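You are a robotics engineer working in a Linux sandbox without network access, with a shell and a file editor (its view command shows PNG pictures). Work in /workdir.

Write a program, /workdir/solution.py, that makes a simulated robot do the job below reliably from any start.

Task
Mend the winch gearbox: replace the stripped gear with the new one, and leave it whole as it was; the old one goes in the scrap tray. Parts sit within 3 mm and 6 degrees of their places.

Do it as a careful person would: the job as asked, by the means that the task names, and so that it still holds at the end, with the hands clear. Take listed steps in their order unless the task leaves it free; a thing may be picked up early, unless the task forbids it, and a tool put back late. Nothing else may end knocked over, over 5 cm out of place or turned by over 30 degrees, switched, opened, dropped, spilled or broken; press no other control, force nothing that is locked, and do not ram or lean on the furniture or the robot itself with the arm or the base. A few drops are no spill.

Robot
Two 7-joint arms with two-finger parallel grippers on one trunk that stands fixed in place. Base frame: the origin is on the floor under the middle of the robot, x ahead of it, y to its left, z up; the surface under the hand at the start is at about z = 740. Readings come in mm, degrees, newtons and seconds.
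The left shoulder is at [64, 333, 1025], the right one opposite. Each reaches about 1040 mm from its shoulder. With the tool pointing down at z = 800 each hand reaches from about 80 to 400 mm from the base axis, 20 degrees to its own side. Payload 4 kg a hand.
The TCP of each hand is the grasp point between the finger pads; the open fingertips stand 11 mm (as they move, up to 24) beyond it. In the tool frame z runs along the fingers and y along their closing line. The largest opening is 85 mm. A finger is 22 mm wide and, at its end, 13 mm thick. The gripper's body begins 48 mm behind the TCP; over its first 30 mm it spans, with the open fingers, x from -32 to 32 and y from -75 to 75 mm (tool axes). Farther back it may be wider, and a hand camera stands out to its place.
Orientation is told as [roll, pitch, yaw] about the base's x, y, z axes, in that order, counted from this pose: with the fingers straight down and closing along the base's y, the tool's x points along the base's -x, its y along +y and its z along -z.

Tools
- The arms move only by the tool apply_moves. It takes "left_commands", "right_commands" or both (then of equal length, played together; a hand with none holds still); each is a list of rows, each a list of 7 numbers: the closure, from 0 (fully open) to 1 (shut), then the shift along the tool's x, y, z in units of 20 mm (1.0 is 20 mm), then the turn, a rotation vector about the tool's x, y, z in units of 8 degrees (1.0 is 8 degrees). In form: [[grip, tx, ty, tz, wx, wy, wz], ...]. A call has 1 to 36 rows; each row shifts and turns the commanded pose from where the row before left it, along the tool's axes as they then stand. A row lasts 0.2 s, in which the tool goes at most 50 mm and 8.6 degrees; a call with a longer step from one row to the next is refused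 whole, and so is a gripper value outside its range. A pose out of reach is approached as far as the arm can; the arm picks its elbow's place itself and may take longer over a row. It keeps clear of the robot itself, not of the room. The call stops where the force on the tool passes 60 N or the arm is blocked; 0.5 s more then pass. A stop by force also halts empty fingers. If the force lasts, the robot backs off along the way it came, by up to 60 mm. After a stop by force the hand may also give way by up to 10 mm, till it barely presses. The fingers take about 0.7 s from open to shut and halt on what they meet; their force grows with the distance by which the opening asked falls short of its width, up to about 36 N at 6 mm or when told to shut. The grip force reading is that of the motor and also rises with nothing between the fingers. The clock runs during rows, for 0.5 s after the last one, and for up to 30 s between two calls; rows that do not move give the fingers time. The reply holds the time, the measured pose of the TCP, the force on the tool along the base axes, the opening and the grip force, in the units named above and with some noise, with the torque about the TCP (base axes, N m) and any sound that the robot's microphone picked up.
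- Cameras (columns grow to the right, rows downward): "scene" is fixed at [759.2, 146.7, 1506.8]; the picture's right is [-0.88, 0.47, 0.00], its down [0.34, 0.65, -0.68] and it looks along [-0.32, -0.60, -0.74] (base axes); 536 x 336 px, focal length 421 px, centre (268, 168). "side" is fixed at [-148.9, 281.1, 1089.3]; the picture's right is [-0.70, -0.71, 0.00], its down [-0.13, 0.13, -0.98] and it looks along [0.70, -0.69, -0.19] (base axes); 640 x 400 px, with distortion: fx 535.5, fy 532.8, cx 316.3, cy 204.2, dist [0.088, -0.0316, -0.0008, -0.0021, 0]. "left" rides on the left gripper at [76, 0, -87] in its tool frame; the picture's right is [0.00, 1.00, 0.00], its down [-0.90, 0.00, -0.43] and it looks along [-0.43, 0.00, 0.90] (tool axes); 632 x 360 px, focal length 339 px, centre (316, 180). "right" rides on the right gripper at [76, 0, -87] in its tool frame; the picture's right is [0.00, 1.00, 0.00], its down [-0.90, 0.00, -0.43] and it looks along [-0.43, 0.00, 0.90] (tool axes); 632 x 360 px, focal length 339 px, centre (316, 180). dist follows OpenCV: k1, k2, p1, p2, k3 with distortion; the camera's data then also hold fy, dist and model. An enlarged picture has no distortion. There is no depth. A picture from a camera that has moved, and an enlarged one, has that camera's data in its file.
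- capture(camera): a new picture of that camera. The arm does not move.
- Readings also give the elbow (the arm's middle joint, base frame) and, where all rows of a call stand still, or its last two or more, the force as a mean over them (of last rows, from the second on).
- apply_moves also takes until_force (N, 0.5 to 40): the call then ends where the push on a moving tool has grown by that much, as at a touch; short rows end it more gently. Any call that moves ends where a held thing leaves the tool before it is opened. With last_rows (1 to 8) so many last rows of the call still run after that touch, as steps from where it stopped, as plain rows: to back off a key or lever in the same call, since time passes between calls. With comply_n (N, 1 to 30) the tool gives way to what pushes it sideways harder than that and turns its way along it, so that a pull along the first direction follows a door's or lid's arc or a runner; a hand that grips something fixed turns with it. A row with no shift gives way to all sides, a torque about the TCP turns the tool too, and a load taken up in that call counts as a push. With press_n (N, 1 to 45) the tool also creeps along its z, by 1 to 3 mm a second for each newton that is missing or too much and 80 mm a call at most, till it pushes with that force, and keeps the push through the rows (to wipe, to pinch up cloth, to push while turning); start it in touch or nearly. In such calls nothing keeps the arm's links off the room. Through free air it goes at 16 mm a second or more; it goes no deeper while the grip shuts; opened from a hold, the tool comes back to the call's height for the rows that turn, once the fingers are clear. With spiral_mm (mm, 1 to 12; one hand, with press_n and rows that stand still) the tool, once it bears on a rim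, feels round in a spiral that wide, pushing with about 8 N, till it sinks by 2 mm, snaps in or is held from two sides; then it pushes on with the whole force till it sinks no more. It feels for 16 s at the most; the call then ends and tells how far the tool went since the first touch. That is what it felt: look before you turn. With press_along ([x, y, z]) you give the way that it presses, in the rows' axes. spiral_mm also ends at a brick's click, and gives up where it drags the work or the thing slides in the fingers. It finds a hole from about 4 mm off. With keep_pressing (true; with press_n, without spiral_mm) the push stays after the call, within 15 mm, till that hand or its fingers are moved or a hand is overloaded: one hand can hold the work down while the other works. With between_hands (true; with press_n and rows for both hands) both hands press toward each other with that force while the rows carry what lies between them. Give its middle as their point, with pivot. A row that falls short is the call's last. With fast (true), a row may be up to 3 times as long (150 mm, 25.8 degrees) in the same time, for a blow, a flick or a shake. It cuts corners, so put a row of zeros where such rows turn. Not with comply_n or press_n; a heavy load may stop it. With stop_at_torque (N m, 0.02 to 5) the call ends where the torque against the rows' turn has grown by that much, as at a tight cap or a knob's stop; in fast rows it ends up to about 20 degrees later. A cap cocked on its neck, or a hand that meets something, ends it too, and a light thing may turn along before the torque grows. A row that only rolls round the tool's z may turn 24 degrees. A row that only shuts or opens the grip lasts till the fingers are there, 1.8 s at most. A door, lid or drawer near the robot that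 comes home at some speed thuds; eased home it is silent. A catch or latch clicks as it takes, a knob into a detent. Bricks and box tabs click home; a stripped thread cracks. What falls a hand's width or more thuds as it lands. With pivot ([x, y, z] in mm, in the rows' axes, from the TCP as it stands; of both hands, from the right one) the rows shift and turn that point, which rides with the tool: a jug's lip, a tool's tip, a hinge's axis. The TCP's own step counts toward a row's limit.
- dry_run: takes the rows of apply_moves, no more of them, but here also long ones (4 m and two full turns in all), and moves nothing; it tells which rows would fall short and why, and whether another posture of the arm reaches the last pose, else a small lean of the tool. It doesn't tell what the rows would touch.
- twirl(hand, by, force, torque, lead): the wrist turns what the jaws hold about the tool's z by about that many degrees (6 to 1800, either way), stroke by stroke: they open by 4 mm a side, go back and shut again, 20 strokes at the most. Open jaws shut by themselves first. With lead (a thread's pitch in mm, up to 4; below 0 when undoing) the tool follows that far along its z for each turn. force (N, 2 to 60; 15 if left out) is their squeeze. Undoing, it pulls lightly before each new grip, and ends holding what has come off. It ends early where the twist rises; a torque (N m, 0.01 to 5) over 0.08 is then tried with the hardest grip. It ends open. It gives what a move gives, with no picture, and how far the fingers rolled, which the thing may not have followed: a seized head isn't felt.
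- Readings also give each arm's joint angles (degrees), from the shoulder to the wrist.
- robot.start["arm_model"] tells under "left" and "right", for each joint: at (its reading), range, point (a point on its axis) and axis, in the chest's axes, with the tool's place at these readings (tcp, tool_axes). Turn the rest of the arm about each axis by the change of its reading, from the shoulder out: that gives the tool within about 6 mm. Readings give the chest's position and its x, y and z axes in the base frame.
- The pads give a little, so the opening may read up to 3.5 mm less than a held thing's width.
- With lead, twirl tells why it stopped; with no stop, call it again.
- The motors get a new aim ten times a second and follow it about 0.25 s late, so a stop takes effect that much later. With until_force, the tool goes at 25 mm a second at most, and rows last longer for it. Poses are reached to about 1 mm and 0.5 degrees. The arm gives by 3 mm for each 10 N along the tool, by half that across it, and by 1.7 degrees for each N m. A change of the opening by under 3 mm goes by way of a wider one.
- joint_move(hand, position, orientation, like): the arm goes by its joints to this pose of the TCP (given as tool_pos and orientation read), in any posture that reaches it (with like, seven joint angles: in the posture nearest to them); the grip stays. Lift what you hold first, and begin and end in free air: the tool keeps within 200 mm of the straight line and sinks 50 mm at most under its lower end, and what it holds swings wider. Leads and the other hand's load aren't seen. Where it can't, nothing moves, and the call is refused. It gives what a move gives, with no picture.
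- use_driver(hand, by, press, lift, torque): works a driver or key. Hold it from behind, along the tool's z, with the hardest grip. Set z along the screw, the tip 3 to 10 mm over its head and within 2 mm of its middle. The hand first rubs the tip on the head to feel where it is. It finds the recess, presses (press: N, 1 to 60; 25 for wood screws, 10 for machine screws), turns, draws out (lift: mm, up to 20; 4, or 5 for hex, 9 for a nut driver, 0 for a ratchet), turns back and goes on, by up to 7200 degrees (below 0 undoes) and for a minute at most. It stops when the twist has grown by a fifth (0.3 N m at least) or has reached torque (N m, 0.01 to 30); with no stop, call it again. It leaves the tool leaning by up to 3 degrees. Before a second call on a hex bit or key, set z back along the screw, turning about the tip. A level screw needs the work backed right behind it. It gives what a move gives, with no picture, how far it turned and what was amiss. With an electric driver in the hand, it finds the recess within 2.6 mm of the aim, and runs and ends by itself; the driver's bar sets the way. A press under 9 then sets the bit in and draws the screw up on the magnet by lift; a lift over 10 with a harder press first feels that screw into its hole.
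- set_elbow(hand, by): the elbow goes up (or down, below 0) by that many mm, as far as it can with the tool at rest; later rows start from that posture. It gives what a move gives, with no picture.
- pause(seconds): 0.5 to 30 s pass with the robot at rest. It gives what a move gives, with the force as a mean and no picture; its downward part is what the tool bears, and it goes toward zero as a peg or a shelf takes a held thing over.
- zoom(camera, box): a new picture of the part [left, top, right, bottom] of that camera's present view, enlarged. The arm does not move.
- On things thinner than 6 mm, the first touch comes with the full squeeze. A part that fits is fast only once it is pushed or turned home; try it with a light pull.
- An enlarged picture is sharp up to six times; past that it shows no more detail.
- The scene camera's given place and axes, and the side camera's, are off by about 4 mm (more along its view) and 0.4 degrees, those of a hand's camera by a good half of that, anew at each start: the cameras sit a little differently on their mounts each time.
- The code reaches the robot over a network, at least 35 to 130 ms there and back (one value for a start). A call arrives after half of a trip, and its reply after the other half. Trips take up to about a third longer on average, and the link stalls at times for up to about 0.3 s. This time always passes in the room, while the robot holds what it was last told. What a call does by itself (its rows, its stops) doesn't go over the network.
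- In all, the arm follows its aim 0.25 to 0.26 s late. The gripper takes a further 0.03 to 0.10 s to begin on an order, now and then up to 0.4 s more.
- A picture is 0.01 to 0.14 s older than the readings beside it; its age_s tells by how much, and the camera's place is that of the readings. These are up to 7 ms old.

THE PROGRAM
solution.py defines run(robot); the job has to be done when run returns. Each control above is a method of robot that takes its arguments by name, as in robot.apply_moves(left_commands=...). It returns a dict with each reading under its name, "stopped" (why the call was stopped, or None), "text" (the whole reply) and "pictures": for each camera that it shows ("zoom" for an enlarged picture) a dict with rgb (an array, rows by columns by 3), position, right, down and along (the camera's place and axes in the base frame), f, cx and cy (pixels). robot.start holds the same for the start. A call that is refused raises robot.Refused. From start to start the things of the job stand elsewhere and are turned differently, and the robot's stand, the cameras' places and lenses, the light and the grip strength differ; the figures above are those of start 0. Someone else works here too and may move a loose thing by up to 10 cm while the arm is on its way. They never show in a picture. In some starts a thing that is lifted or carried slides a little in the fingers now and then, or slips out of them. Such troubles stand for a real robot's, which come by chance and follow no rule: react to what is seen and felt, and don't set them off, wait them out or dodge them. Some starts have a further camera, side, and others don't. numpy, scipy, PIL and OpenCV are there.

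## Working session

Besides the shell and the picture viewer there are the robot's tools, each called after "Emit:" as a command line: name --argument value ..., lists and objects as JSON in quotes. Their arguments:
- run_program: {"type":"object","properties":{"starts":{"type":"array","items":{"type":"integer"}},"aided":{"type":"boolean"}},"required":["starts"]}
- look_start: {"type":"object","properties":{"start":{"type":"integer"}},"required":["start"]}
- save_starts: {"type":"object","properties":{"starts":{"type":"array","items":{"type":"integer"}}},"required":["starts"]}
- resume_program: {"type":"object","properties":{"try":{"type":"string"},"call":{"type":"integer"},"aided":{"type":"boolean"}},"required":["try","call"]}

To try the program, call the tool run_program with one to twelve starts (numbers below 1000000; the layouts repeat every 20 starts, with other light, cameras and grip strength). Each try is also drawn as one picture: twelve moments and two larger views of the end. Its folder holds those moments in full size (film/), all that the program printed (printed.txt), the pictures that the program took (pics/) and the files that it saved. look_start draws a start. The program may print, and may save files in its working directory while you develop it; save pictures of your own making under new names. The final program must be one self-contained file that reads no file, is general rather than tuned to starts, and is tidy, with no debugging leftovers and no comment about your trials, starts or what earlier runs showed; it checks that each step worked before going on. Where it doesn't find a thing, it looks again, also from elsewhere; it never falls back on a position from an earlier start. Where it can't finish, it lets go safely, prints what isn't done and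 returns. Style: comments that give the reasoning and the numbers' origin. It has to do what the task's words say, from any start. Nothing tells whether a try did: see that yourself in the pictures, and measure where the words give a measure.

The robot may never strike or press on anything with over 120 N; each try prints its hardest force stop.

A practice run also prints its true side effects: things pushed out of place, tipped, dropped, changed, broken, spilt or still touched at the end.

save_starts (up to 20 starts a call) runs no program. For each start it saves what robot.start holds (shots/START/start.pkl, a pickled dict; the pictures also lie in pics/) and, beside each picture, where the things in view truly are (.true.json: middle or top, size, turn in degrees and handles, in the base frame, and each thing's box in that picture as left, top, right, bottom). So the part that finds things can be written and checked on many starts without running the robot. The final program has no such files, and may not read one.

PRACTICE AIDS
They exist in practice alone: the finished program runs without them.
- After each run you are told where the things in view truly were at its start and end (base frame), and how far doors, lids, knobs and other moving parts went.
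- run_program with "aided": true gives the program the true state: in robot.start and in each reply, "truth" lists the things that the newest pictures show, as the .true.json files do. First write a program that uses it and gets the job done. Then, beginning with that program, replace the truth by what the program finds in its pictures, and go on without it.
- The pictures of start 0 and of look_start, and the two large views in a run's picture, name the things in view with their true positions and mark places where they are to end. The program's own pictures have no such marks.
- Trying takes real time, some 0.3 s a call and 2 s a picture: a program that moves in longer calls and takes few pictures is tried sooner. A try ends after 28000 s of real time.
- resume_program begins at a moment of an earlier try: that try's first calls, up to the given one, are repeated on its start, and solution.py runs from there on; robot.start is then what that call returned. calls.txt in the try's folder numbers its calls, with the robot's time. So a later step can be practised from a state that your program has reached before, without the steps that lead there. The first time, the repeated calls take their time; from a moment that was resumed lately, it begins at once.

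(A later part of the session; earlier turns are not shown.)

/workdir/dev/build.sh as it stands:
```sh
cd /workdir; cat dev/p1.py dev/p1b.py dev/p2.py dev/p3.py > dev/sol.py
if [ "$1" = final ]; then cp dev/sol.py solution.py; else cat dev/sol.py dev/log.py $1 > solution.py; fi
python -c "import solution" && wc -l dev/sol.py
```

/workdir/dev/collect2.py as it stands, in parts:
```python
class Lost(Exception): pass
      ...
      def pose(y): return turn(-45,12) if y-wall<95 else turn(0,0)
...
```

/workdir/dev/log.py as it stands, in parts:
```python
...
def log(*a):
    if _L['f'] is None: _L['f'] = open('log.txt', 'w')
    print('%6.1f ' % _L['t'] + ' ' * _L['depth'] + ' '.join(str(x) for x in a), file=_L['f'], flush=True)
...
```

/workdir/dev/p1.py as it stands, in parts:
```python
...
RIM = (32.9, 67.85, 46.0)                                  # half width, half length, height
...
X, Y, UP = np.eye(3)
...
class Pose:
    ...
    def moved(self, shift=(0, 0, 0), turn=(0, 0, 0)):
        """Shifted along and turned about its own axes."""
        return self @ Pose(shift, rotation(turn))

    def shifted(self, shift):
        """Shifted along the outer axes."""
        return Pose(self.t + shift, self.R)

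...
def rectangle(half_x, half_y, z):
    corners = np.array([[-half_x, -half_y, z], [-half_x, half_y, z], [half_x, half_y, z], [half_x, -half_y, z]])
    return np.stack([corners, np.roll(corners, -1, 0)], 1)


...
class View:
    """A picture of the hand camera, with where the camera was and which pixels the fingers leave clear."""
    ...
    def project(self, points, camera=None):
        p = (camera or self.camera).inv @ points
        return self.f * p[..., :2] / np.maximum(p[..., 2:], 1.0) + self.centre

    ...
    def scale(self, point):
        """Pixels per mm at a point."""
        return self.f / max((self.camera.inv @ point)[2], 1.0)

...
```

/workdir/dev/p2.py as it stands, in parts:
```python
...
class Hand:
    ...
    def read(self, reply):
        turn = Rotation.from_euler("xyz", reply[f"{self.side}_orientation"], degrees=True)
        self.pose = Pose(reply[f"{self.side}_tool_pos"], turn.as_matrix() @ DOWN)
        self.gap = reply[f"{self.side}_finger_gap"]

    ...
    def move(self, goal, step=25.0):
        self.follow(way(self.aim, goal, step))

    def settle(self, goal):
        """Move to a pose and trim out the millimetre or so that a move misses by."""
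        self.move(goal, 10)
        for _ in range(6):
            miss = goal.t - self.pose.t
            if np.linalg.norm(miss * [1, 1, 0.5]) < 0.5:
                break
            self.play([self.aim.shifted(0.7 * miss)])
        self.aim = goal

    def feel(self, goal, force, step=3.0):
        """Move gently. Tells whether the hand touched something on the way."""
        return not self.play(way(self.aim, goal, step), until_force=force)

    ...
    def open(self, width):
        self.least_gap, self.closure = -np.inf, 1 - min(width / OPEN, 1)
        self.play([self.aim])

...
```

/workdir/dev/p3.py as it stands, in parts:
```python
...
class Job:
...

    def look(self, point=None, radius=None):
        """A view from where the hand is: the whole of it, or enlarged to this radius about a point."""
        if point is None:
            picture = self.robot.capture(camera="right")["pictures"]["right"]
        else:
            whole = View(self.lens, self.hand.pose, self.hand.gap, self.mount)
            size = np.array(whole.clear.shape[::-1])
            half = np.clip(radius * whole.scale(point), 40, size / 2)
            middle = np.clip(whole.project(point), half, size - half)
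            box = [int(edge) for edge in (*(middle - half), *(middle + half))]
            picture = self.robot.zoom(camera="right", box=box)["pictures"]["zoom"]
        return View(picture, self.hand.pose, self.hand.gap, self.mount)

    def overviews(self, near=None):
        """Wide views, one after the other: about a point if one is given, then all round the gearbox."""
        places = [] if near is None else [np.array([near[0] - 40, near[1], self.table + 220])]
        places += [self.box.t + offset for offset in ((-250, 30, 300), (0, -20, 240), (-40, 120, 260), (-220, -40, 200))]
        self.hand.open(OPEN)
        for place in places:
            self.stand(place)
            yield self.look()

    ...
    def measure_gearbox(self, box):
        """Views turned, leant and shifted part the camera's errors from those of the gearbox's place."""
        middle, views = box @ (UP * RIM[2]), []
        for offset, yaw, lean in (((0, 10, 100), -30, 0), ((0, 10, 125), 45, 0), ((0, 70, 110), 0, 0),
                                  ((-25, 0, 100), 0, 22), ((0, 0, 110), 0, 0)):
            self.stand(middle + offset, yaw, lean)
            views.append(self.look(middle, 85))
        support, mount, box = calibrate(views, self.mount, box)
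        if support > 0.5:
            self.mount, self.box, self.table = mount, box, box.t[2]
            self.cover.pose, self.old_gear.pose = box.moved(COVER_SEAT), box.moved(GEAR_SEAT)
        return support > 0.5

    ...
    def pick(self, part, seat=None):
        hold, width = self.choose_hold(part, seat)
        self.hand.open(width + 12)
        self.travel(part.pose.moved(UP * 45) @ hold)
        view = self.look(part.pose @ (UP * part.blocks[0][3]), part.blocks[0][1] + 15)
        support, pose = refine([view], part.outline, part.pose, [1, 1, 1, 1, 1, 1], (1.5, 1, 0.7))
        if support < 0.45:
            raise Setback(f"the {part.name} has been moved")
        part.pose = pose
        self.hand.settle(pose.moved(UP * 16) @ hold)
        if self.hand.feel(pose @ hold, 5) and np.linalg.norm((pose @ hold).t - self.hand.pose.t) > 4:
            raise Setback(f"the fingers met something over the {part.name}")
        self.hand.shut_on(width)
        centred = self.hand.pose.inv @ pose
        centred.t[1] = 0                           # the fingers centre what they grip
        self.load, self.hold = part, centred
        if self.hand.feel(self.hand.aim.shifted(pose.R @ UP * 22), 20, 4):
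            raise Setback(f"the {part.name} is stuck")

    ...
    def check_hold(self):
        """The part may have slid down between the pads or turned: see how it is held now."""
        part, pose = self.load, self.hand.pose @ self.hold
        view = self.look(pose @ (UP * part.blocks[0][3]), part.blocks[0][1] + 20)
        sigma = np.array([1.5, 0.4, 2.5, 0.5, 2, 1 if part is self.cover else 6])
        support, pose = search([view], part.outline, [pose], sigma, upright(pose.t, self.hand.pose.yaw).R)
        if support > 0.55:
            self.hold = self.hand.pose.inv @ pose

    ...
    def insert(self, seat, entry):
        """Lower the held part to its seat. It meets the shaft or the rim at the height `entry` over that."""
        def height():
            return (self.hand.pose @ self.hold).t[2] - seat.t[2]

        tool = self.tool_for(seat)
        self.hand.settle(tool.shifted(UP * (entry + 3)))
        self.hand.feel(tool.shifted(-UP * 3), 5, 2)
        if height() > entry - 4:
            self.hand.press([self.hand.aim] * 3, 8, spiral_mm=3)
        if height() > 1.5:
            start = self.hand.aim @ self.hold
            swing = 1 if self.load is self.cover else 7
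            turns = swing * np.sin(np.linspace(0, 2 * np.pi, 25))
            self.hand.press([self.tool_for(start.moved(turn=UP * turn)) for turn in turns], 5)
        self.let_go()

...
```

```bash
cd /workdir && wc -l dev/p*.py; cut -c1-190 runs/013_start0/log.txt
```

```text
  376 dev/p1.py
   76 dev/p1b.py
  124 dev/p2.py
  391 dev/p3.py
  967 total
   0.0    TRUTH new gear [376.0, -360.0, 751.0] yaw 163.0 tilt 0
   0.0    TRUTH gearbox cover [538.0, -442.0, 800.0] yaw -90.0 tilt 0
   0.0    TRUTH stripped gear [538.0, -428.0, 790.0] yaw -90.0 tilt 0
   0.0    TRUTH scrap tray [353.0, -489.0, 751.0] yaw 45.0 tilt 0
   2.4 #1 0  [297.6, -454.8, 1055.7] [0.0, 0.0, 0.0] F [0.2, 0.3, -0.1] gap 85.3    
   2.4 > find_gearbox
   4.4  #2 7  [298.1, -455.7, 1040.3] [0.0, 0.0, 0.0] F [0.2, 0.8, 0.1] gap 85.3    
   4.4  look v01 (360, 632) <[ 298.1 -455.7 1040.3] y-0.0 t0.0>
   4.4  look v02 (360, 632) <[ 298.1 -455.7 1040.3] y-0.0 t0.0>
   4.4  < find_box v02 <[ 540.1 -440.8  740. ] y0.0 t0.0> cpu 0.2
   4.4  > measure_gearbox <[ 540.1 -440.8  740. ] y0.0 t0.0>
   9.8   #5 18  [540.0, -428.6, 885.8] [0.1, 0.1, -29.9] F [0.0, 0.2, -0.3] gap 85.3  elb inf   
   9.8   look v03 (360, 632) <[ 540.  -428.6  885.8] y-29.9 t0.1>
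  13.8   #7 17  [540.2, -431.0, 912.1] [0.2, -0.1, 45.0] F [-0.3, -1.1, 1.0] gap 85.3  elb inf   
  13.8   look v04 (360, 632) <[ 540.2 -431.   912.1] y45.0 t0.2>
  17.0   #9 13  [539.8, -370.5, 896.9] [-0.1, 0.0, 0.1] F [-0.3, -0.2, -0.6] gap 85.3  elb inf   
  17.0   look v05 (360, 632) <[ 539.8 -370.5  896.9] y0.1 t0.1>
  19.6   #11 10  [515.0, -438.9, 890.6] [0.0, -21.9, -0.2] F [0.5, 0.0, 0.0] gap 85.3  elb inf   
  19.6   look v06 (360, 632) <[ 515.  -438.9  890.6] y-0.2 t21.9>
  22.1   #13 9  [538.4, -439.3, 897.9] [-0.1, 0.0, 0.0] F [-0.2, -1.0, 0.3] gap 85.3  elb inf   
  22.1   look v07 (360, 632) <[ 538.4 -439.3  897.9] y-0.0 t0.1>
  22.1   < calibrate (v03,v04,v05,v06) (0.71,<[ 73.4  -1.6 -82.7] y90.3 t25.3>,<[ 538.  -442.3  739.7] y-0.1 t0.0>) cpu 0.6
  22.1  < measure_gearbox  True cpu 0.8
  22.1 > survey
  23.6  #15 1  [538.4, -439.3, 897.9] [-0.1, 0.0, 0.0] F [0.2, -0.1, -0.2] gap 85.3  elb inf   
  27.8  #16 18  [289.5, -414.6, 1039.8] [-0.1, 0.0, -0.1] F [-0.3, -0.5, 0.0] gap 85.3  elb inf   
  27.8  look v08 (360, 632) <[ 289.5 -414.6 1039.8] y-0.1 t0.1>
  27.8  < find_table_edge v08 -584.28 cpu 0.0
  27.8  < find_tray v08 (0.92,<[ 351.  -488.3  739.7] y45.0 t0.0>) cpu 0.2
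  27.8 > take_cover_off
  27.8  > find_cover
  32.0   #18 17  [493.9, -410.7, 892.2] [0.1, -20.1, -0.1] F [-0.3, -0.1, 0.3] gap 85.3  elb 277   
  32.0   look v09 (360, 632) <[ 493.9 -410.7  892.2] y-0.1 t20.1>
  34.5   #20 9  [539.6, -440.2, 905.9] [0.2, -0.1, -0.2] F [-0.3, -0.5, -0.8] gap 85.3  elb 298   
  34.5   look v10 (360, 632) <[ 539.6 -440.2  905.9] y-0.2 t0.2>
  34.5    < refine (v09,v10) (0.61,<[ 537.8 -442.5  777.5] y-0.2 t0.1>) cpu 0.1
  34.5    < refine (v09,v10) (0.61,<[ 537.8 -442.5  777.5] y-0.2 t0.1>) cpu 0.1
  34.5   < search (v09,v10) (0.61,<[ 537.8 -442.5  777.5] y-0.2 t0.1>) cpu 1.7
  34.5  > parking_place cover
  37.3   #22 1  [539.6, -440.2, 906.0] [0.2, -0.1, -0.2] F [-0.4, -0.6, -0.7] gap 85.3  elb 298   
  40.5   #23 13  [498.7, -292.8, 959.0] [0.2, -0.1, -0.2] F [-0.5, 0.0, 0.3] gap 85.3  elb 355   
  40.5   look v11 (360, 632) <[ 498.7 -292.8  959. ] y-0.2 t0.2>
  40.5  < parking_place  <[ 605.8 -272.4  739.7] y-0.1 t0.0> cpu 0.1
  40.5  > pick cover
  40.5   > choose_hold cover None
  40.5    dry True
  40.5   < choose_hold  (<[ 0.  0. 55.] y-0.0 t0.0>,35.00) cpu 0.1
  42.0   #26 1  [498.6, -292.8, 959.0] [0.2, -0.1, -0.2] F [0.2, -0.9, -0.2] gap 47.3  elb 355   
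  45.4   #27 14  [538.4, -442.6, 879.0] [0.2, -0.1, -0.2] F [-0.8, 0.2, 0.5] gap 47.3  elb 297   
  45.4   look v12 (360, 632) <[ 538.4 -442.6  879. ] y-0.2 t0.2>
  45.4   < refine (v12) (0.71,<[ 538.1 -442.5  777.3] y-0.2 t0.1>) cpu 0.0
  47.0   #29 5  [538.5, -441.3, 848.4] [0.2, 0.0, -0.2] F [-0.5, 0.7, -0.7] gap 47.3  elb 295   
  47.8   #30 1  [538.0, -442.3, 849.6] [0.2, -0.1, -0.2] F [-0.1, 0.3, -0.4] gap 47.3  elb 297   
  48.5   #31 1  [537.6, -443.2, 848.4] [0.2, -0.1, -0.2] F [0.1, 0.3, -0.2] gap 47.3  elb 295   
  49.3   #32 1  [538.5, -442.0, 847.7] [0.2, -0.1, -0.2] F [-0.4, -0.3, -0.5] gap 47.3  elb 295   
  50.0   #33 1  [537.8, -443.1, 847.6] [0.2, -0.1, -0.2] F [0.9, -0.3, 0.1] gap 47.3  elb 295   
  50.8   #34 1  [537.1, -442.8, 848.9] [0.2, -0.1, -0.2] F [-0.3, 0.6, -0.3] gap 47.3  elb 296   
  51.6   #35 1  [538.6, -442.1, 847.8] [0.2, 0.0, -0.2] F [-0.8, 0.2, -0.2] gap 47.3  elb 295   
  53.3   #36 6 {'until_force': 5} [539.9, -442.7, 832.6] [0.2, -0.1, -0.2] F [-0.1, 0.3, 0.5] gap 47.3  elb 295   
  54.3   #37 1  [539.7, -442.8, 832.6] [0.2, -0.1, -0.2] F [-0.6, 0.3, -0.3] gap 36.0  elb 295   
  56.0      TRUTH gearbox cover [537.0, -444.0, 822.0] yaw -90.0 tilt 0
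  56.0   #38 6 {'until_force': 20} [538.3, -444.1, 854.4] [0.2, -0.1, -0.2] F [-0.8, 0.5, -0.2] gap 36.0  elb 290   
  56.0  > set_down <[ 605.8 -272.4  739.7] y-0.1 t0.0>
  59.8      TRUTH gearbox cover [608.0, -271.0, 790.0] yaw -90.0 tilt 0
  59.8   #39 16  [609.0, -271.6, 822.4] [0.2, 0.0, -0.2] F [0.4, -0.5, -0.6] gap 36.0  elb 386   
  62.9      TRUTH gearbox cover [606.0, -272.0, 762.0] yaw -90.0 tilt 0
  62.9   #40 13 {'until_force': 4} [607.5, -271.9, 794.4] [0.2, 0.0, -0.2] F [-0.2, 0.6, 1.0] gap 36.0  elb 387 stopped in row 12 (right hand): the force on the tool changed by as much as wa
  62.9   > let_go
  63.8    #41 1  [606.6, -271.2, 794.4] [0.2, 0.0, -0.2] F [0.1, -0.4, 0.3] gap 47.9  elb 387   
  65.6    #42 6  [607.7, -270.6, 825.1] [0.2, 0.0, -0.2] F [-0.1, -0.5, 0.7] gap 47.9  elb 387   
  65.6 < take_cover_off  False cpu 2.1
  65.6 > take_cover_off
  65.6  > find_cover
  68.5   #43 11  [560.6, -241.6, 855.0] [-0.2, -20.0, 0.1] F [0.1, 0.9, 0.5] gap 47.9  elb 417   
  68.5   look v13 (360, 632) <[ 560.6 -241.6  855. ] y0.1 t20.0>
  71.0   #45 9  [605.2, -272.4, 867.6] [-0.2, 0.1, 0.0] F [-0.1, -0.4, -0.5] gap 47.9  elb 413   
  71.0   look v14 (360, 632) <[ 605.2 -272.4  867.6] y0.0 t0.2>
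  71.0    < refine (v13,v14) (0.82,<[ 606.  -271.8  739.4] y-0.3 t0.1>) cpu 0.1
  71.0    < refine (v13,v14) (0.82,<[ 606.  -271.8  739.4] y-0.3 t0.1>) cpu 0.1
  71.0   < search (v13,v14) (0.82,<[ 606.  -271.8  739.4] y-0.3 t0.1>) cpu 1.7
  71.0 < take_cover_off  True cpu 1.8
  71.0 > scrap_old_gear
  71.0  > find_gear stripped gear
  76.0   #47 13  [540.1, -429.2, 885.4] [-0.1, 0.0, 0.1] F [-0.1, -0.2, 0.3] gap 47.9  elb 330   
  76.0   look v15 (360, 632) <[ 540.1 -429.2  885.4] y0.1 t0.1>
  76.0   < refine (v15) (0.68,<[ 537.8 -428.4  778.9] y-4.1 t0.3>) cpu 0.0
  76.0   < refine (v15) (0.11,<[ 520.4 -432.2  779. ] y0.6 t0.6>) cpu 0.0
  76.0  look v16 (360, 632) <[ 540.1 -429.2  885.4] y0.1 t0.1>
  76.0  < find_tray v16 (0.08,<[ 686.5 -317.8  739.7] y15.0 t0.0>) cpu 0.2
  76.0  > find_tray
  77.6   #50 1  [540.2, -429.1, 885.4] [-0.1, 0.0, 0.1] F [1.1, 0.2, 0.2] gap 85.0  elb 330   
  81.3   #51 16  [311.5, -490.5, 960.2] [-0.1, 0.0, 0.1] F [-0.8, 0.6, -0.5] gap 85.0  elb 273   
  81.3   look v17 (360, 632) <[ 311.5 -490.5  960.2] y0.1 t0.1>
  81.3   < find_tray v17 (0.95,<[ 351.3 -489.5  739.7] y45.0 t0.0>) cpu 0.2
  81.3  > pick stripped gear
  81.3   > choose_hold stripped gear None
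  81.3    dry True
  81.3   < choose_hold  (<[ 0.  0. 36.] y-0.0 t0.0>,17.90) cpu 0.5
  83.7   #54 1  [311.5, -490.5, 960.2] [-0.1, 0.0, 0.1] F [1.0, -0.7, 0.7] gap 30.7  elb 273   
  87.7   #55 17  [536.8, -428.8, 860.9] [-0.3, -0.5, -3.9] F [0.4, 0.7, 0.0] gap 30.7  elb 336   
  87.7   look v18 (360, 632) <[ 536.8 -428.8  860.9] y-3.9 t0.6>
  87.7   < refine (v18) (0.74,<[ 538.  -428.8  778.8] y-4.0 t0.4>) cpu 0.0
  89.4   #57 5  [538.3, -429.8, 830.8] [-0.3, -0.4, -3.9] F [-0.5, -0.6, -1.0] gap 30.7  elb 334   
  90.1   #58 1  [538.6, -427.5, 830.9] [-0.3, -0.5, -3.9] F [-0.6, 0.4, -0.5] gap 30.7  elb 335   
  90.9   #59 1  [537.4, -428.6, 831.1] [-0.3, -0.5, -3.9] F [-0.2, 0.2, 1.0] gap 30.7  elb 335   
  92.6   #60 6 {'until_force': 5} [537.4, -429.4, 816.3] [-0.3, -0.4, -3.9] F [0.3, 0.2, 0.9] gap 30.7  elb 334   
  93.6   #61 1  [537.5, -428.7, 816.0] [-0.2, -0.4, -3.9] F [-0.1, 0.9, 0.8] gap 18.2  elb 334   
  95.3      TRUTH stripped gear [538.0, -430.0, 812.0] yaw -90.0 tilt 0
  95.3   #62 6 {'until_force': 20} [537.3, -429.7, 838.1] [-0.3, -0.5, -3.9] F [-0.3, -0.5, 0.1] gap 18.2  elb 332   
  98.7     TRUTH stripped gear [350.0, -490.0, 825.0] yaw -86.0 tilt 1
  98.7  #63 14  [349.6, -490.0, 851.6] [-0.1, 0.0, 0.0] F [0.1, 0.7, -0.1] gap 18.2  elb 279   
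  98.7  look v19 (360, 632) <[ 349.6 -490.   851.6] y-0.0 t0.1>
  98.7  < find_tray v19 (0.59,<[ 351.9 -488.5  739.7] y45.0 t0.0>) cpu 0.2
  98.7  > set_down <[ 351.3 -489.5  743.7] y-0.1 t0.0>
 101.5      TRUTH stripped gear [350.0, -490.0, 785.0] yaw -86.0 tilt 1
 101.5   #65 10  [349.7, -489.8, 810.7] [-0.1, 0.0, 0.0] F [0.3, 0.9, -0.1] gap 18.2  elb 264   
 104.6      TRUTH stripped gear [351.0, -491.0, 755.0] yaw -86.0 tilt 0
 104.6   #66 13 {'until_force': 4} [350.4, -490.7, 781.2] [-0.2, 0.0, 0.0] F [-0.6, 0.9, 0.9] gap 18.2  elb 245 stopped in row 12 (right hand): the force on the tool changed by as much as wa
 104.6   > let_go
 105.5    #67 1  [351.1, -489.6, 781.1] [-0.2, 0.0, 0.0] F [0.0, -0.5, 0.2] gap 30.2  elb 245   
 107.3    #68 6  [350.3, -490.6, 811.4] [-0.2, 0.0, 0.0] F [0.9, 0.5, -0.4] gap 30.2  elb 262   
 107.3 < scrap_old_gear  False cpu 1.6
 107.3 > scrap_old_gear
 107.3  > find_gear stripped gear
 110.0   #69 11  [350.0, -490.4, 852.2] [0.3, 0.0, 0.0] F [0.0, -0.9, -0.1] gap 30.2  elb 277   
 110.0   look v20 (360, 632) <[ 350.  -490.4  852.2] y-0.0 t0.3>
 110.0   < refine (v20) (0.71,<[ 351.1 -490.   744.3] y-0.0 t0.2>) cpu 0.0
 110.0   < refine (v20) (0.06,<[ 371.  -503.9  743.6] y-5.1 t0.9>) cpu 0.0
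 110.0  look v21 (360, 632) <[ 350.  -490.4  852.2] y-0.0 t0.3>
 110.0  < find_tray v21 (0.71,<[ 352.6 -488.2  739.7] y45.0 t0.0>) cpu 0.2
 110.0 < scrap_old_gear  True cpu 0.4
 110.0 > fit_new_gear
 110.0  > find_gear new gear
 111.8   #72 1  [350.0, -490.4, 852.3] [0.3, 0.0, 0.0] F [0.1, -0.1, -0.6] gap 85.3  elb 277   
 115.6   #73 15  [287.4, -413.7, 1041.0] [0.3, 0.0, 0.0] F [-0.1, 1.6, 0.0] gap 85.3  elb 192   
 115.6   look v22 (360, 632) <[ 287.4 -413.7 1041. ] y-0.0 t0.3>
 119.9   #75 15  [375.1, -360.3, 848.0] [0.3, 0.0, 0.0] F [0.2, 0.0, -0.9] gap 85.3  elb 318   
 119.9   look v23 (360, 632) <[ 375.1 -360.3  848. ] y-0.0 t0.3>
 119.9   < refine (v23) (0.83,<[ 375.5 -359.4  740.2] y-0.7 t0.1>) cpu 0.0
 119.9  > pick new gear
 119.9   > choose_hold new gear None
 119.9    dry True
 119.9   < choose_hold  (<[ 0.  0. 36.] y-0.0 t0.0>,17.90) cpu 0.6
 122.0   #78 1  [375.1, -360.2, 848.1] [0.3, 0.0, 0.0] F [-0.4, 1.0, 1.0] gap 30.0  elb 318   
 124.8   #79 11  [374.2, -360.5, 821.2] [0.3, -0.1, -0.5] F [0.2, -0.4, 0.4] gap 30.0  elb 315   
 124.8   look v24 (360, 632) <[ 374.2 -360.5  821.2] y-0.5 t0.3>
 124.8   < refine (v24) (0.84,<[ 375.7 -359.5  740.1] y-0.7 t0.1>) cpu 0.0
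 126.5   #81 5  [374.6, -360.8, 792.6] [0.3, -0.1, -0.5] F [-0.2, 0.6, 0.7] gap 30.0  elb 312   
 127.2   #82 1  [376.8, -359.1, 792.8] [0.3, -0.1, -0.5] F [-0.3, 0.1, 0.9] gap 30.0  elb 312   
 128.0   #83 1  [375.9, -359.6, 791.3] [0.3, -0.1, -0.5] F [0.4, 0.0, 0.5] gap 30.0  elb 311   
 129.7   #84 6 {'until_force': 5} [375.4, -358.9, 775.4] [0.3, -0.1, -0.5] F [0.2, -0.2, 0.4] gap 30.0  elb 307   
 130.9   #85 1  [375.4, -358.9, 775.5] [0.3, -0.1, -0.5] F [0.1, -0.6, 0.2] gap 16.9  elb 307   
 132.6      TRUTH new gear [376.0, -359.0, 774.0] yaw 155.0 tilt 0
 132.6   #86 6 {'until_force': 20} [375.6, -358.7, 798.5] [0.3, -0.1, -0.5] F [0.3, 0.1, -0.1] gap 16.9  elb 313   
 136.6     TRUTH new gear [538.0, -428.0, 821.0] yaw 152.0 tilt 1
 136.6  #87 17  [536.9, -428.0, 845.1] [0.6, -0.2, -3.7] F [-1.0, -0.1, -0.3] gap 16.9  elb 302   
 136.6  > check_hold
 136.6   look v25 (360, 632) <[ 536.9 -428.   845.1] y-3.7 t0.6>
 136.6    < refine (v25) (0.56,<[ 536.9 -427.6  809.6] y-4.7 t0.9>) cpu 0.0
 136.6    < refine (v25) (0.87,<[ 537.1 -427.6  809.1] y-11.6 t1.5>) cpu 0.0
 136.6   < search (v25) (0.87,<[ 537.1 -427.6  809.1] y-11.6 t1.5>) cpu 0.8
 136.6  > insert <[ 538.  -428.3  778.7] y-4.1 t0.0> 18.50
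 138.9      TRUTH new gear [539.0, -427.0, 811.0] yaw 159.0 tilt 2
 138.9   #89 4  [537.2, -427.5, 834.9] [0.2, -1.8, 3.9] F [0.9, -0.3, -0.5] gap 16.9  elb 299   
 139.6   #90 1  [536.7, -428.6, 835.7] [0.2, -1.8, 3.8] F [0.1, 1.2, 0.1] gap 16.9  elb 296   
 143.0      TRUTH new gear [538.0, -428.0, 790.0] yaw 159.0 tilt 2
 143.0   #91 13 {'until_force': 5} [536.4, -428.3, 814.7] [0.2, -1.8, 3.9] F [-1.3, -0.3, -0.4] gap 16.9  elb 296 stopped in row 13 (right hand): the force on the tool changed by as much as 
 143.0   > let_go
 143.9    #92 1  [536.3, -428.0, 814.6] [0.2, -1.8, 3.9] F [0.2, 0.0, -0.1] gap 28.9  elb 296   
 145.7    #93 6  [535.3, -428.0, 843.5] [0.2, -1.8, 3.9] F [0.0, -0.7, 0.2] gap 28.9  elb 300   
 145.7 < fit_new_gear  False cpu 2.4
 145.7 > fit_new_gear
 145.7  > find_gear new gear
 148.1   #94 9  [536.0, -429.6, 886.8] [0.4, -0.1, 0.1] F [0.3, 0.2, 0.0] gap 28.9  elb 304   
 148.1   look v26 (360, 632) <[ 536.  -429.6  886.8] y0.1 t0.4>
 148.1   < refine (v26) (0.86,<[ 538.  -428.2  779.2] y-3.8 t0.4>) cpu 0.0
 148.1   < refine (v26) (0.12,<[ 545.6 -408.8  779.3] y3.6 t1.1>) cpu 0.0
 148.1 < fit_new_gear  True cpu 0.2
 148.1 > put_cover_back
 148.1  > find_cover
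 151.6   #96 14  [561.3, -239.0, 853.6] [0.3, -19.9, -0.2] F [-0.4, 0.0, 0.0] gap 28.9  elb 390   
 151.6   look v27 (360, 632) <[ 561.3 -239.   853.6] y-0.1 t19.9>
 154.1   #98 9  [607.0, -270.7, 866.2] [0.3, 0.2, -0.1] F [-0.7, -0.1, -1.1] gap 28.9  elb 386   
 154.1   look v28 (360, 632) <[ 607.  -270.7  866.2] y-0.1 t0.4>
 154.1    < refine (v27,v28) (0.76,<[ 606.  -271.6  739.3] y-0.2 t0.1>) cpu 0.1
 154.1    < refine (v27,v28) (0.76,<[ 606.  -271.6  739.3] y-0.2 t0.1>) cpu 0.1
 154.1   < search (v27,v28) (0.76,<[ 606.  -271.6  739.3] y-0.2 t0.1>) cpu 1.8
 154.1  > pick cover <[ 538.  -442.3  777.7] y-0.1 t0.0>
 154.1   > choose_hold cover <[ 538.  -442.3  777.7] y-0.1 t0.0>
 154.1    dry True
 154.1   < choose_hold  (<[ 0.  0. 55.] y-0.0 t0.0>,35.00) cpu 0.2
 157.1   #101 1  [607.1, -270.7, 866.3] [0.3, 0.2, -0.1] F [-0.6, 0.9, -0.9] gap 46.8  elb 386   
 159.5   #102 9  [606.9, -270.6, 838.5] [0.3, 0.2, -0.1] F [-0.3, 0.4, 0.3] gap 46.8  elb 383   
 159.5   look v29 (360, 632) <[ 606.9 -270.6  838.5] y-0.1 t0.4>
 159.5   < refine (v29) (0.83,<[ 605.9 -271.9  739.3] y-0.2 t0.1>) cpu 0.0
 161.1   #104 5  [606.0, -271.5, 809.9] [0.3, 0.2, -0.1] F [0.1, 0.6, -0.4] gap 46.8  elb 385   
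 162.9   #105 6 {'until_force': 5} [605.3, -271.4, 794.9] [0.3, 0.2, -0.1] F [-1.1, -0.4, -0.9] gap 46.8  elb 389   
 164.0   #106 1  [605.3, -271.5, 794.9] [0.2, 0.2, -0.1] F [-0.1, -0.4, 0.6] gap 35.8  elb 389   
 165.8      TRUTH gearbox cover [606.0, -271.0, 783.0] yaw -90.0 tilt 0
 165.8   #107 6 {'until_force': 20} [605.2, -270.6, 816.1] [0.3, 0.1, -0.1] F [0.9, 0.1, -0.6] gap 35.8  elb 390   
 169.8     TRUTH gearbox cover [538.0, -444.0, 833.0] yaw -90.0 tilt 0
 169.8  #108 17  [537.0, -443.5, 865.9] [0.3, 0.2, -0.1] F [-0.9, -0.3, -0.7] gap 35.8  elb 295   
 169.8  > check_hold
 169.8   look v30 (360, 632) <[ 537.  -443.5  865.9] y-0.1 t0.4>
 169.8    < refine (v30) (0.66,<[ 537.6 -443.3  810.5] y-0.2 t0.1>) cpu 0.0
 169.8    < refine (v30) (0.66,<[ 537.6 -443.3  810.5] y-0.1 t0.3>) cpu 0.0
 169.8   < search (v30) (0.66,<[ 537.6 -443.3  810.5] y-0.2 t0.1>) cpu 1.0
 169.8  > insert <[ 538.  -442.3  777.7] y-0.1 t0.0> 9.00
 172.3      TRUTH gearbox cover [538.0, -443.0, 811.0] yaw -90.0 tilt 0
 172.3   #110 5  [537.1, -443.0, 843.6] [0.3, 0.2, -0.1] F [0.0, -0.7, -0.7] gap 35.8  elb 297   
 173.1   #111 1  [537.4, -442.0, 845.1] [0.3, 0.1, -0.1] F [-0.4, 0.4, 0.0] gap 35.8  elb 297   
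 173.8   #112 1  [538.5, -442.5, 846.4] [0.3, 0.1, -0.1] F [-0.8, -0.7, -0.1] gap 35.8  elb 297   
 174.6   #113 1  [537.2, -442.0, 844.7] [0.3, 0.2, -0.1] F [-0.2, -0.3, -0.7] gap 35.8  elb 297   
 175.3      TRUTH gearbox cover [537.0, -443.0, 813.0] yaw -90.0 tilt 0
 175.3   #114 1  [536.6, -442.8, 845.8] [0.3, 0.1, -0.1] F [0.3, 0.2, -0.1] gap 35.8  elb 296   
 176.1   #115 1  [536.6, -442.9, 844.3] [0.3, 0.2, -0.1] F [0.4, -0.4, 0.1] gap 35.8  elb 296   
 176.9      TRUTH gearbox cover [539.0, -442.0, 813.0] yaw -90.0 tilt 0
 176.9   #116 1  [538.1, -442.4, 845.4] [0.3, 0.1, -0.1] F [-0.3, -0.8, -0.5] gap 35.8  elb 294   
 179.3      TRUTH gearbox cover [538.0, -442.0, 800.0] yaw -90.0 tilt 0
 179.3   #117 8 {'until_force': 5} [537.2, -442.6, 832.8] [0.2, 0.1, -0.1] F [-0.1, -1.3, -0.6] gap 35.8  elb 295 stopped in row 8 (right hand): the force on the tool changed by as much as w
 179.3   > let_go
 180.2    #118 1  [537.2, -442.6, 832.8] [0.4, 0.6, -0.1] F [-0.1, -1.4, -0.7] gap 48.0  elb 291   
 182.0    #119 6  [538.0, -440.5, 862.6] [0.4, 0.6, -0.1] F [0.2, -0.7, 0.1] gap 48.0  elb 296   
 182.0 < put_cover_back  False cpu 3.2
 182.0 > put_cover_back
 182.0  > find_cover
 184.3   #120 9  [493.0, -411.9, 890.0] [0.3, -19.8, 0.1] F [-0.5, -0.1, 0.6] gap 48.0  elb 277   
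 184.3   look v31 (360, 632) <[ 493.  -411.9  890. ] y0.2 t19.8>
 186.8   #122 9  [538.5, -441.3, 905.3] [0.4, 0.0, 0.2] F [0.3, -0.6, -0.6] gap 48.0  elb 294   
 186.8   look v32 (360, 632) <[ 538.5 -441.3  905.3] y0.2 t0.4>
 186.8    < refine (v31,v32) (0.64,<[ 538.  -442.4  777.6] y-0.2 t0.1>) cpu 0.1
 186.8    < refine (v31,v32) (0.63,<[ 538.  -442.4  777.7] y-0.2 t0.1>) cpu 0.1
 186.8   < search (v31,v32) (0.64,<[ 538.  -442.4  777.6] y-0.2 t0.1>) cpu 1.8
 186.8 < put_cover_back  True cpu 1.9
 186.8 END
```

View /workdir/runs/013_start0/film.png

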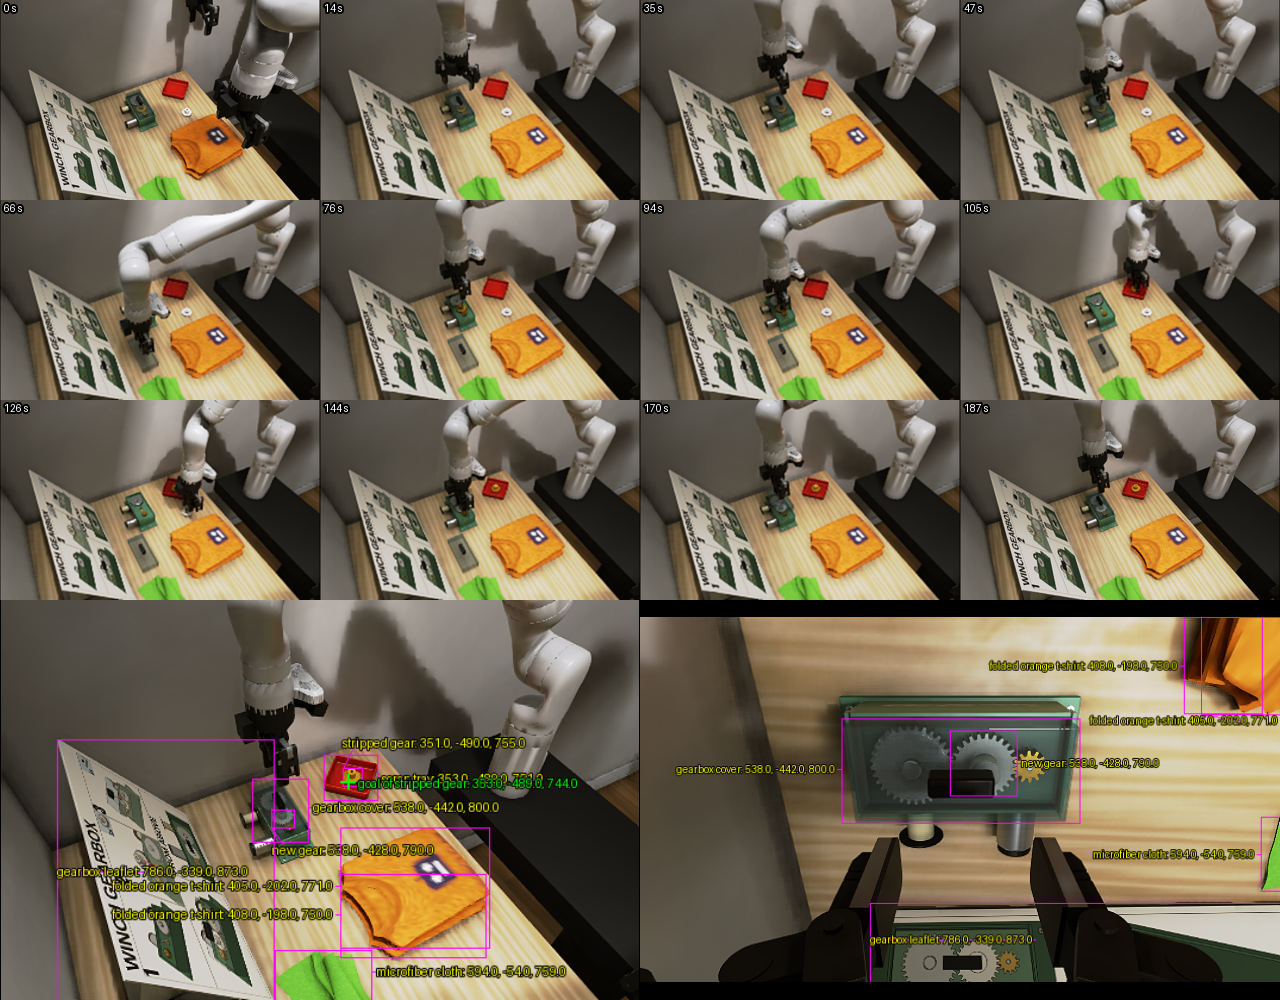

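```bash
cd /workdir && python - <<'EOF'
import re
s=open('dev/p2.py').read()
a=s.index('    def settle('); b=s.index('    def feel(')
s=s[:a]+s[b:]
open('dev/p2.py','w').write(s)
s=open('dev/p3.py').read()
s=s.replace("self.hand.settle(pose.moved(UP * 16) @ hold)","self.hand.move(pose.moved(UP * 22) @ hold, 10)")
s=s.replace("self.hand.settle(tool.shifted(UP * (entry + 3)))","self.hand.move(tool.shifted(UP * (entry + 6)), 10)")
a=s.index('    def look('); b=s.index('    def overviews(')
s=s[:a]+'''    def look(self, points=None, margin=0.0):
        """A view from where the hand is: the whole of it, or enlarged to these points and a margin."""
        if points is None:
            picture = self.robot.capture(camera="right")["pictures"]["right"]
        else:
            whole = View(self.lens, self.hand.pose, self.hand.gap, self.mount)
            points, size = np.atleast_2d(points), np.array(whole.clear.shape[::-1])
            pixels, pad = whole.project(points), margin * whole.scale(points[0])
            low = np.clip(pixels.min(0) - pad, 0, size - 60)
            high = np.clip(pixels.max(0) + pad, low + 60, size)
            picture = self.robot.zoom(camera="right", box=[int(edge) for edge in (*low, *high)])["pictures"]["zoom"]
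        return View(picture, self.hand.pose, self.hand.gap, self.mount)

'''+s[b:]
s=s.replace("views.append(self.look(middle, 85))\n        support, mount","views.append(self.look(box @ rectangle(*RIM)[:, 0], 10))\n        support, mount")
s=s.replace("views.append(self.look(middle, 85))","views.append(self.look(self.cover.pose @ self.cover.corners, 12))")
s=s.replace("self.look(part.pose @ (UP * part.blocks[0][3]), part.blocks[0][1] + 15)","self.look(part.pose @ part.corners, 5)")
s=s.replace("self.look(pose @ (UP * part.blocks[0][3]), part.blocks[0][1] + 20)","self.look(pose @ part.corners, 8)")
open('dev/p3.py','w').write(s)
EOF
bash dev/build.sh
cat > dev/sm.sh <<'EOF'
for d in runs/$1_*; do echo "== $d $(tail -1 $d/printed.txt | cut -c1-150)"; grep -E "SETBACK|Traceback|Error|spiral|press_n|REACH|left the tool|dry [^T]" $d/log.txt | cut -c1-${2:-210} | head -${3:-8}; done
EOF
```

```text
957 dev/sol.py
```

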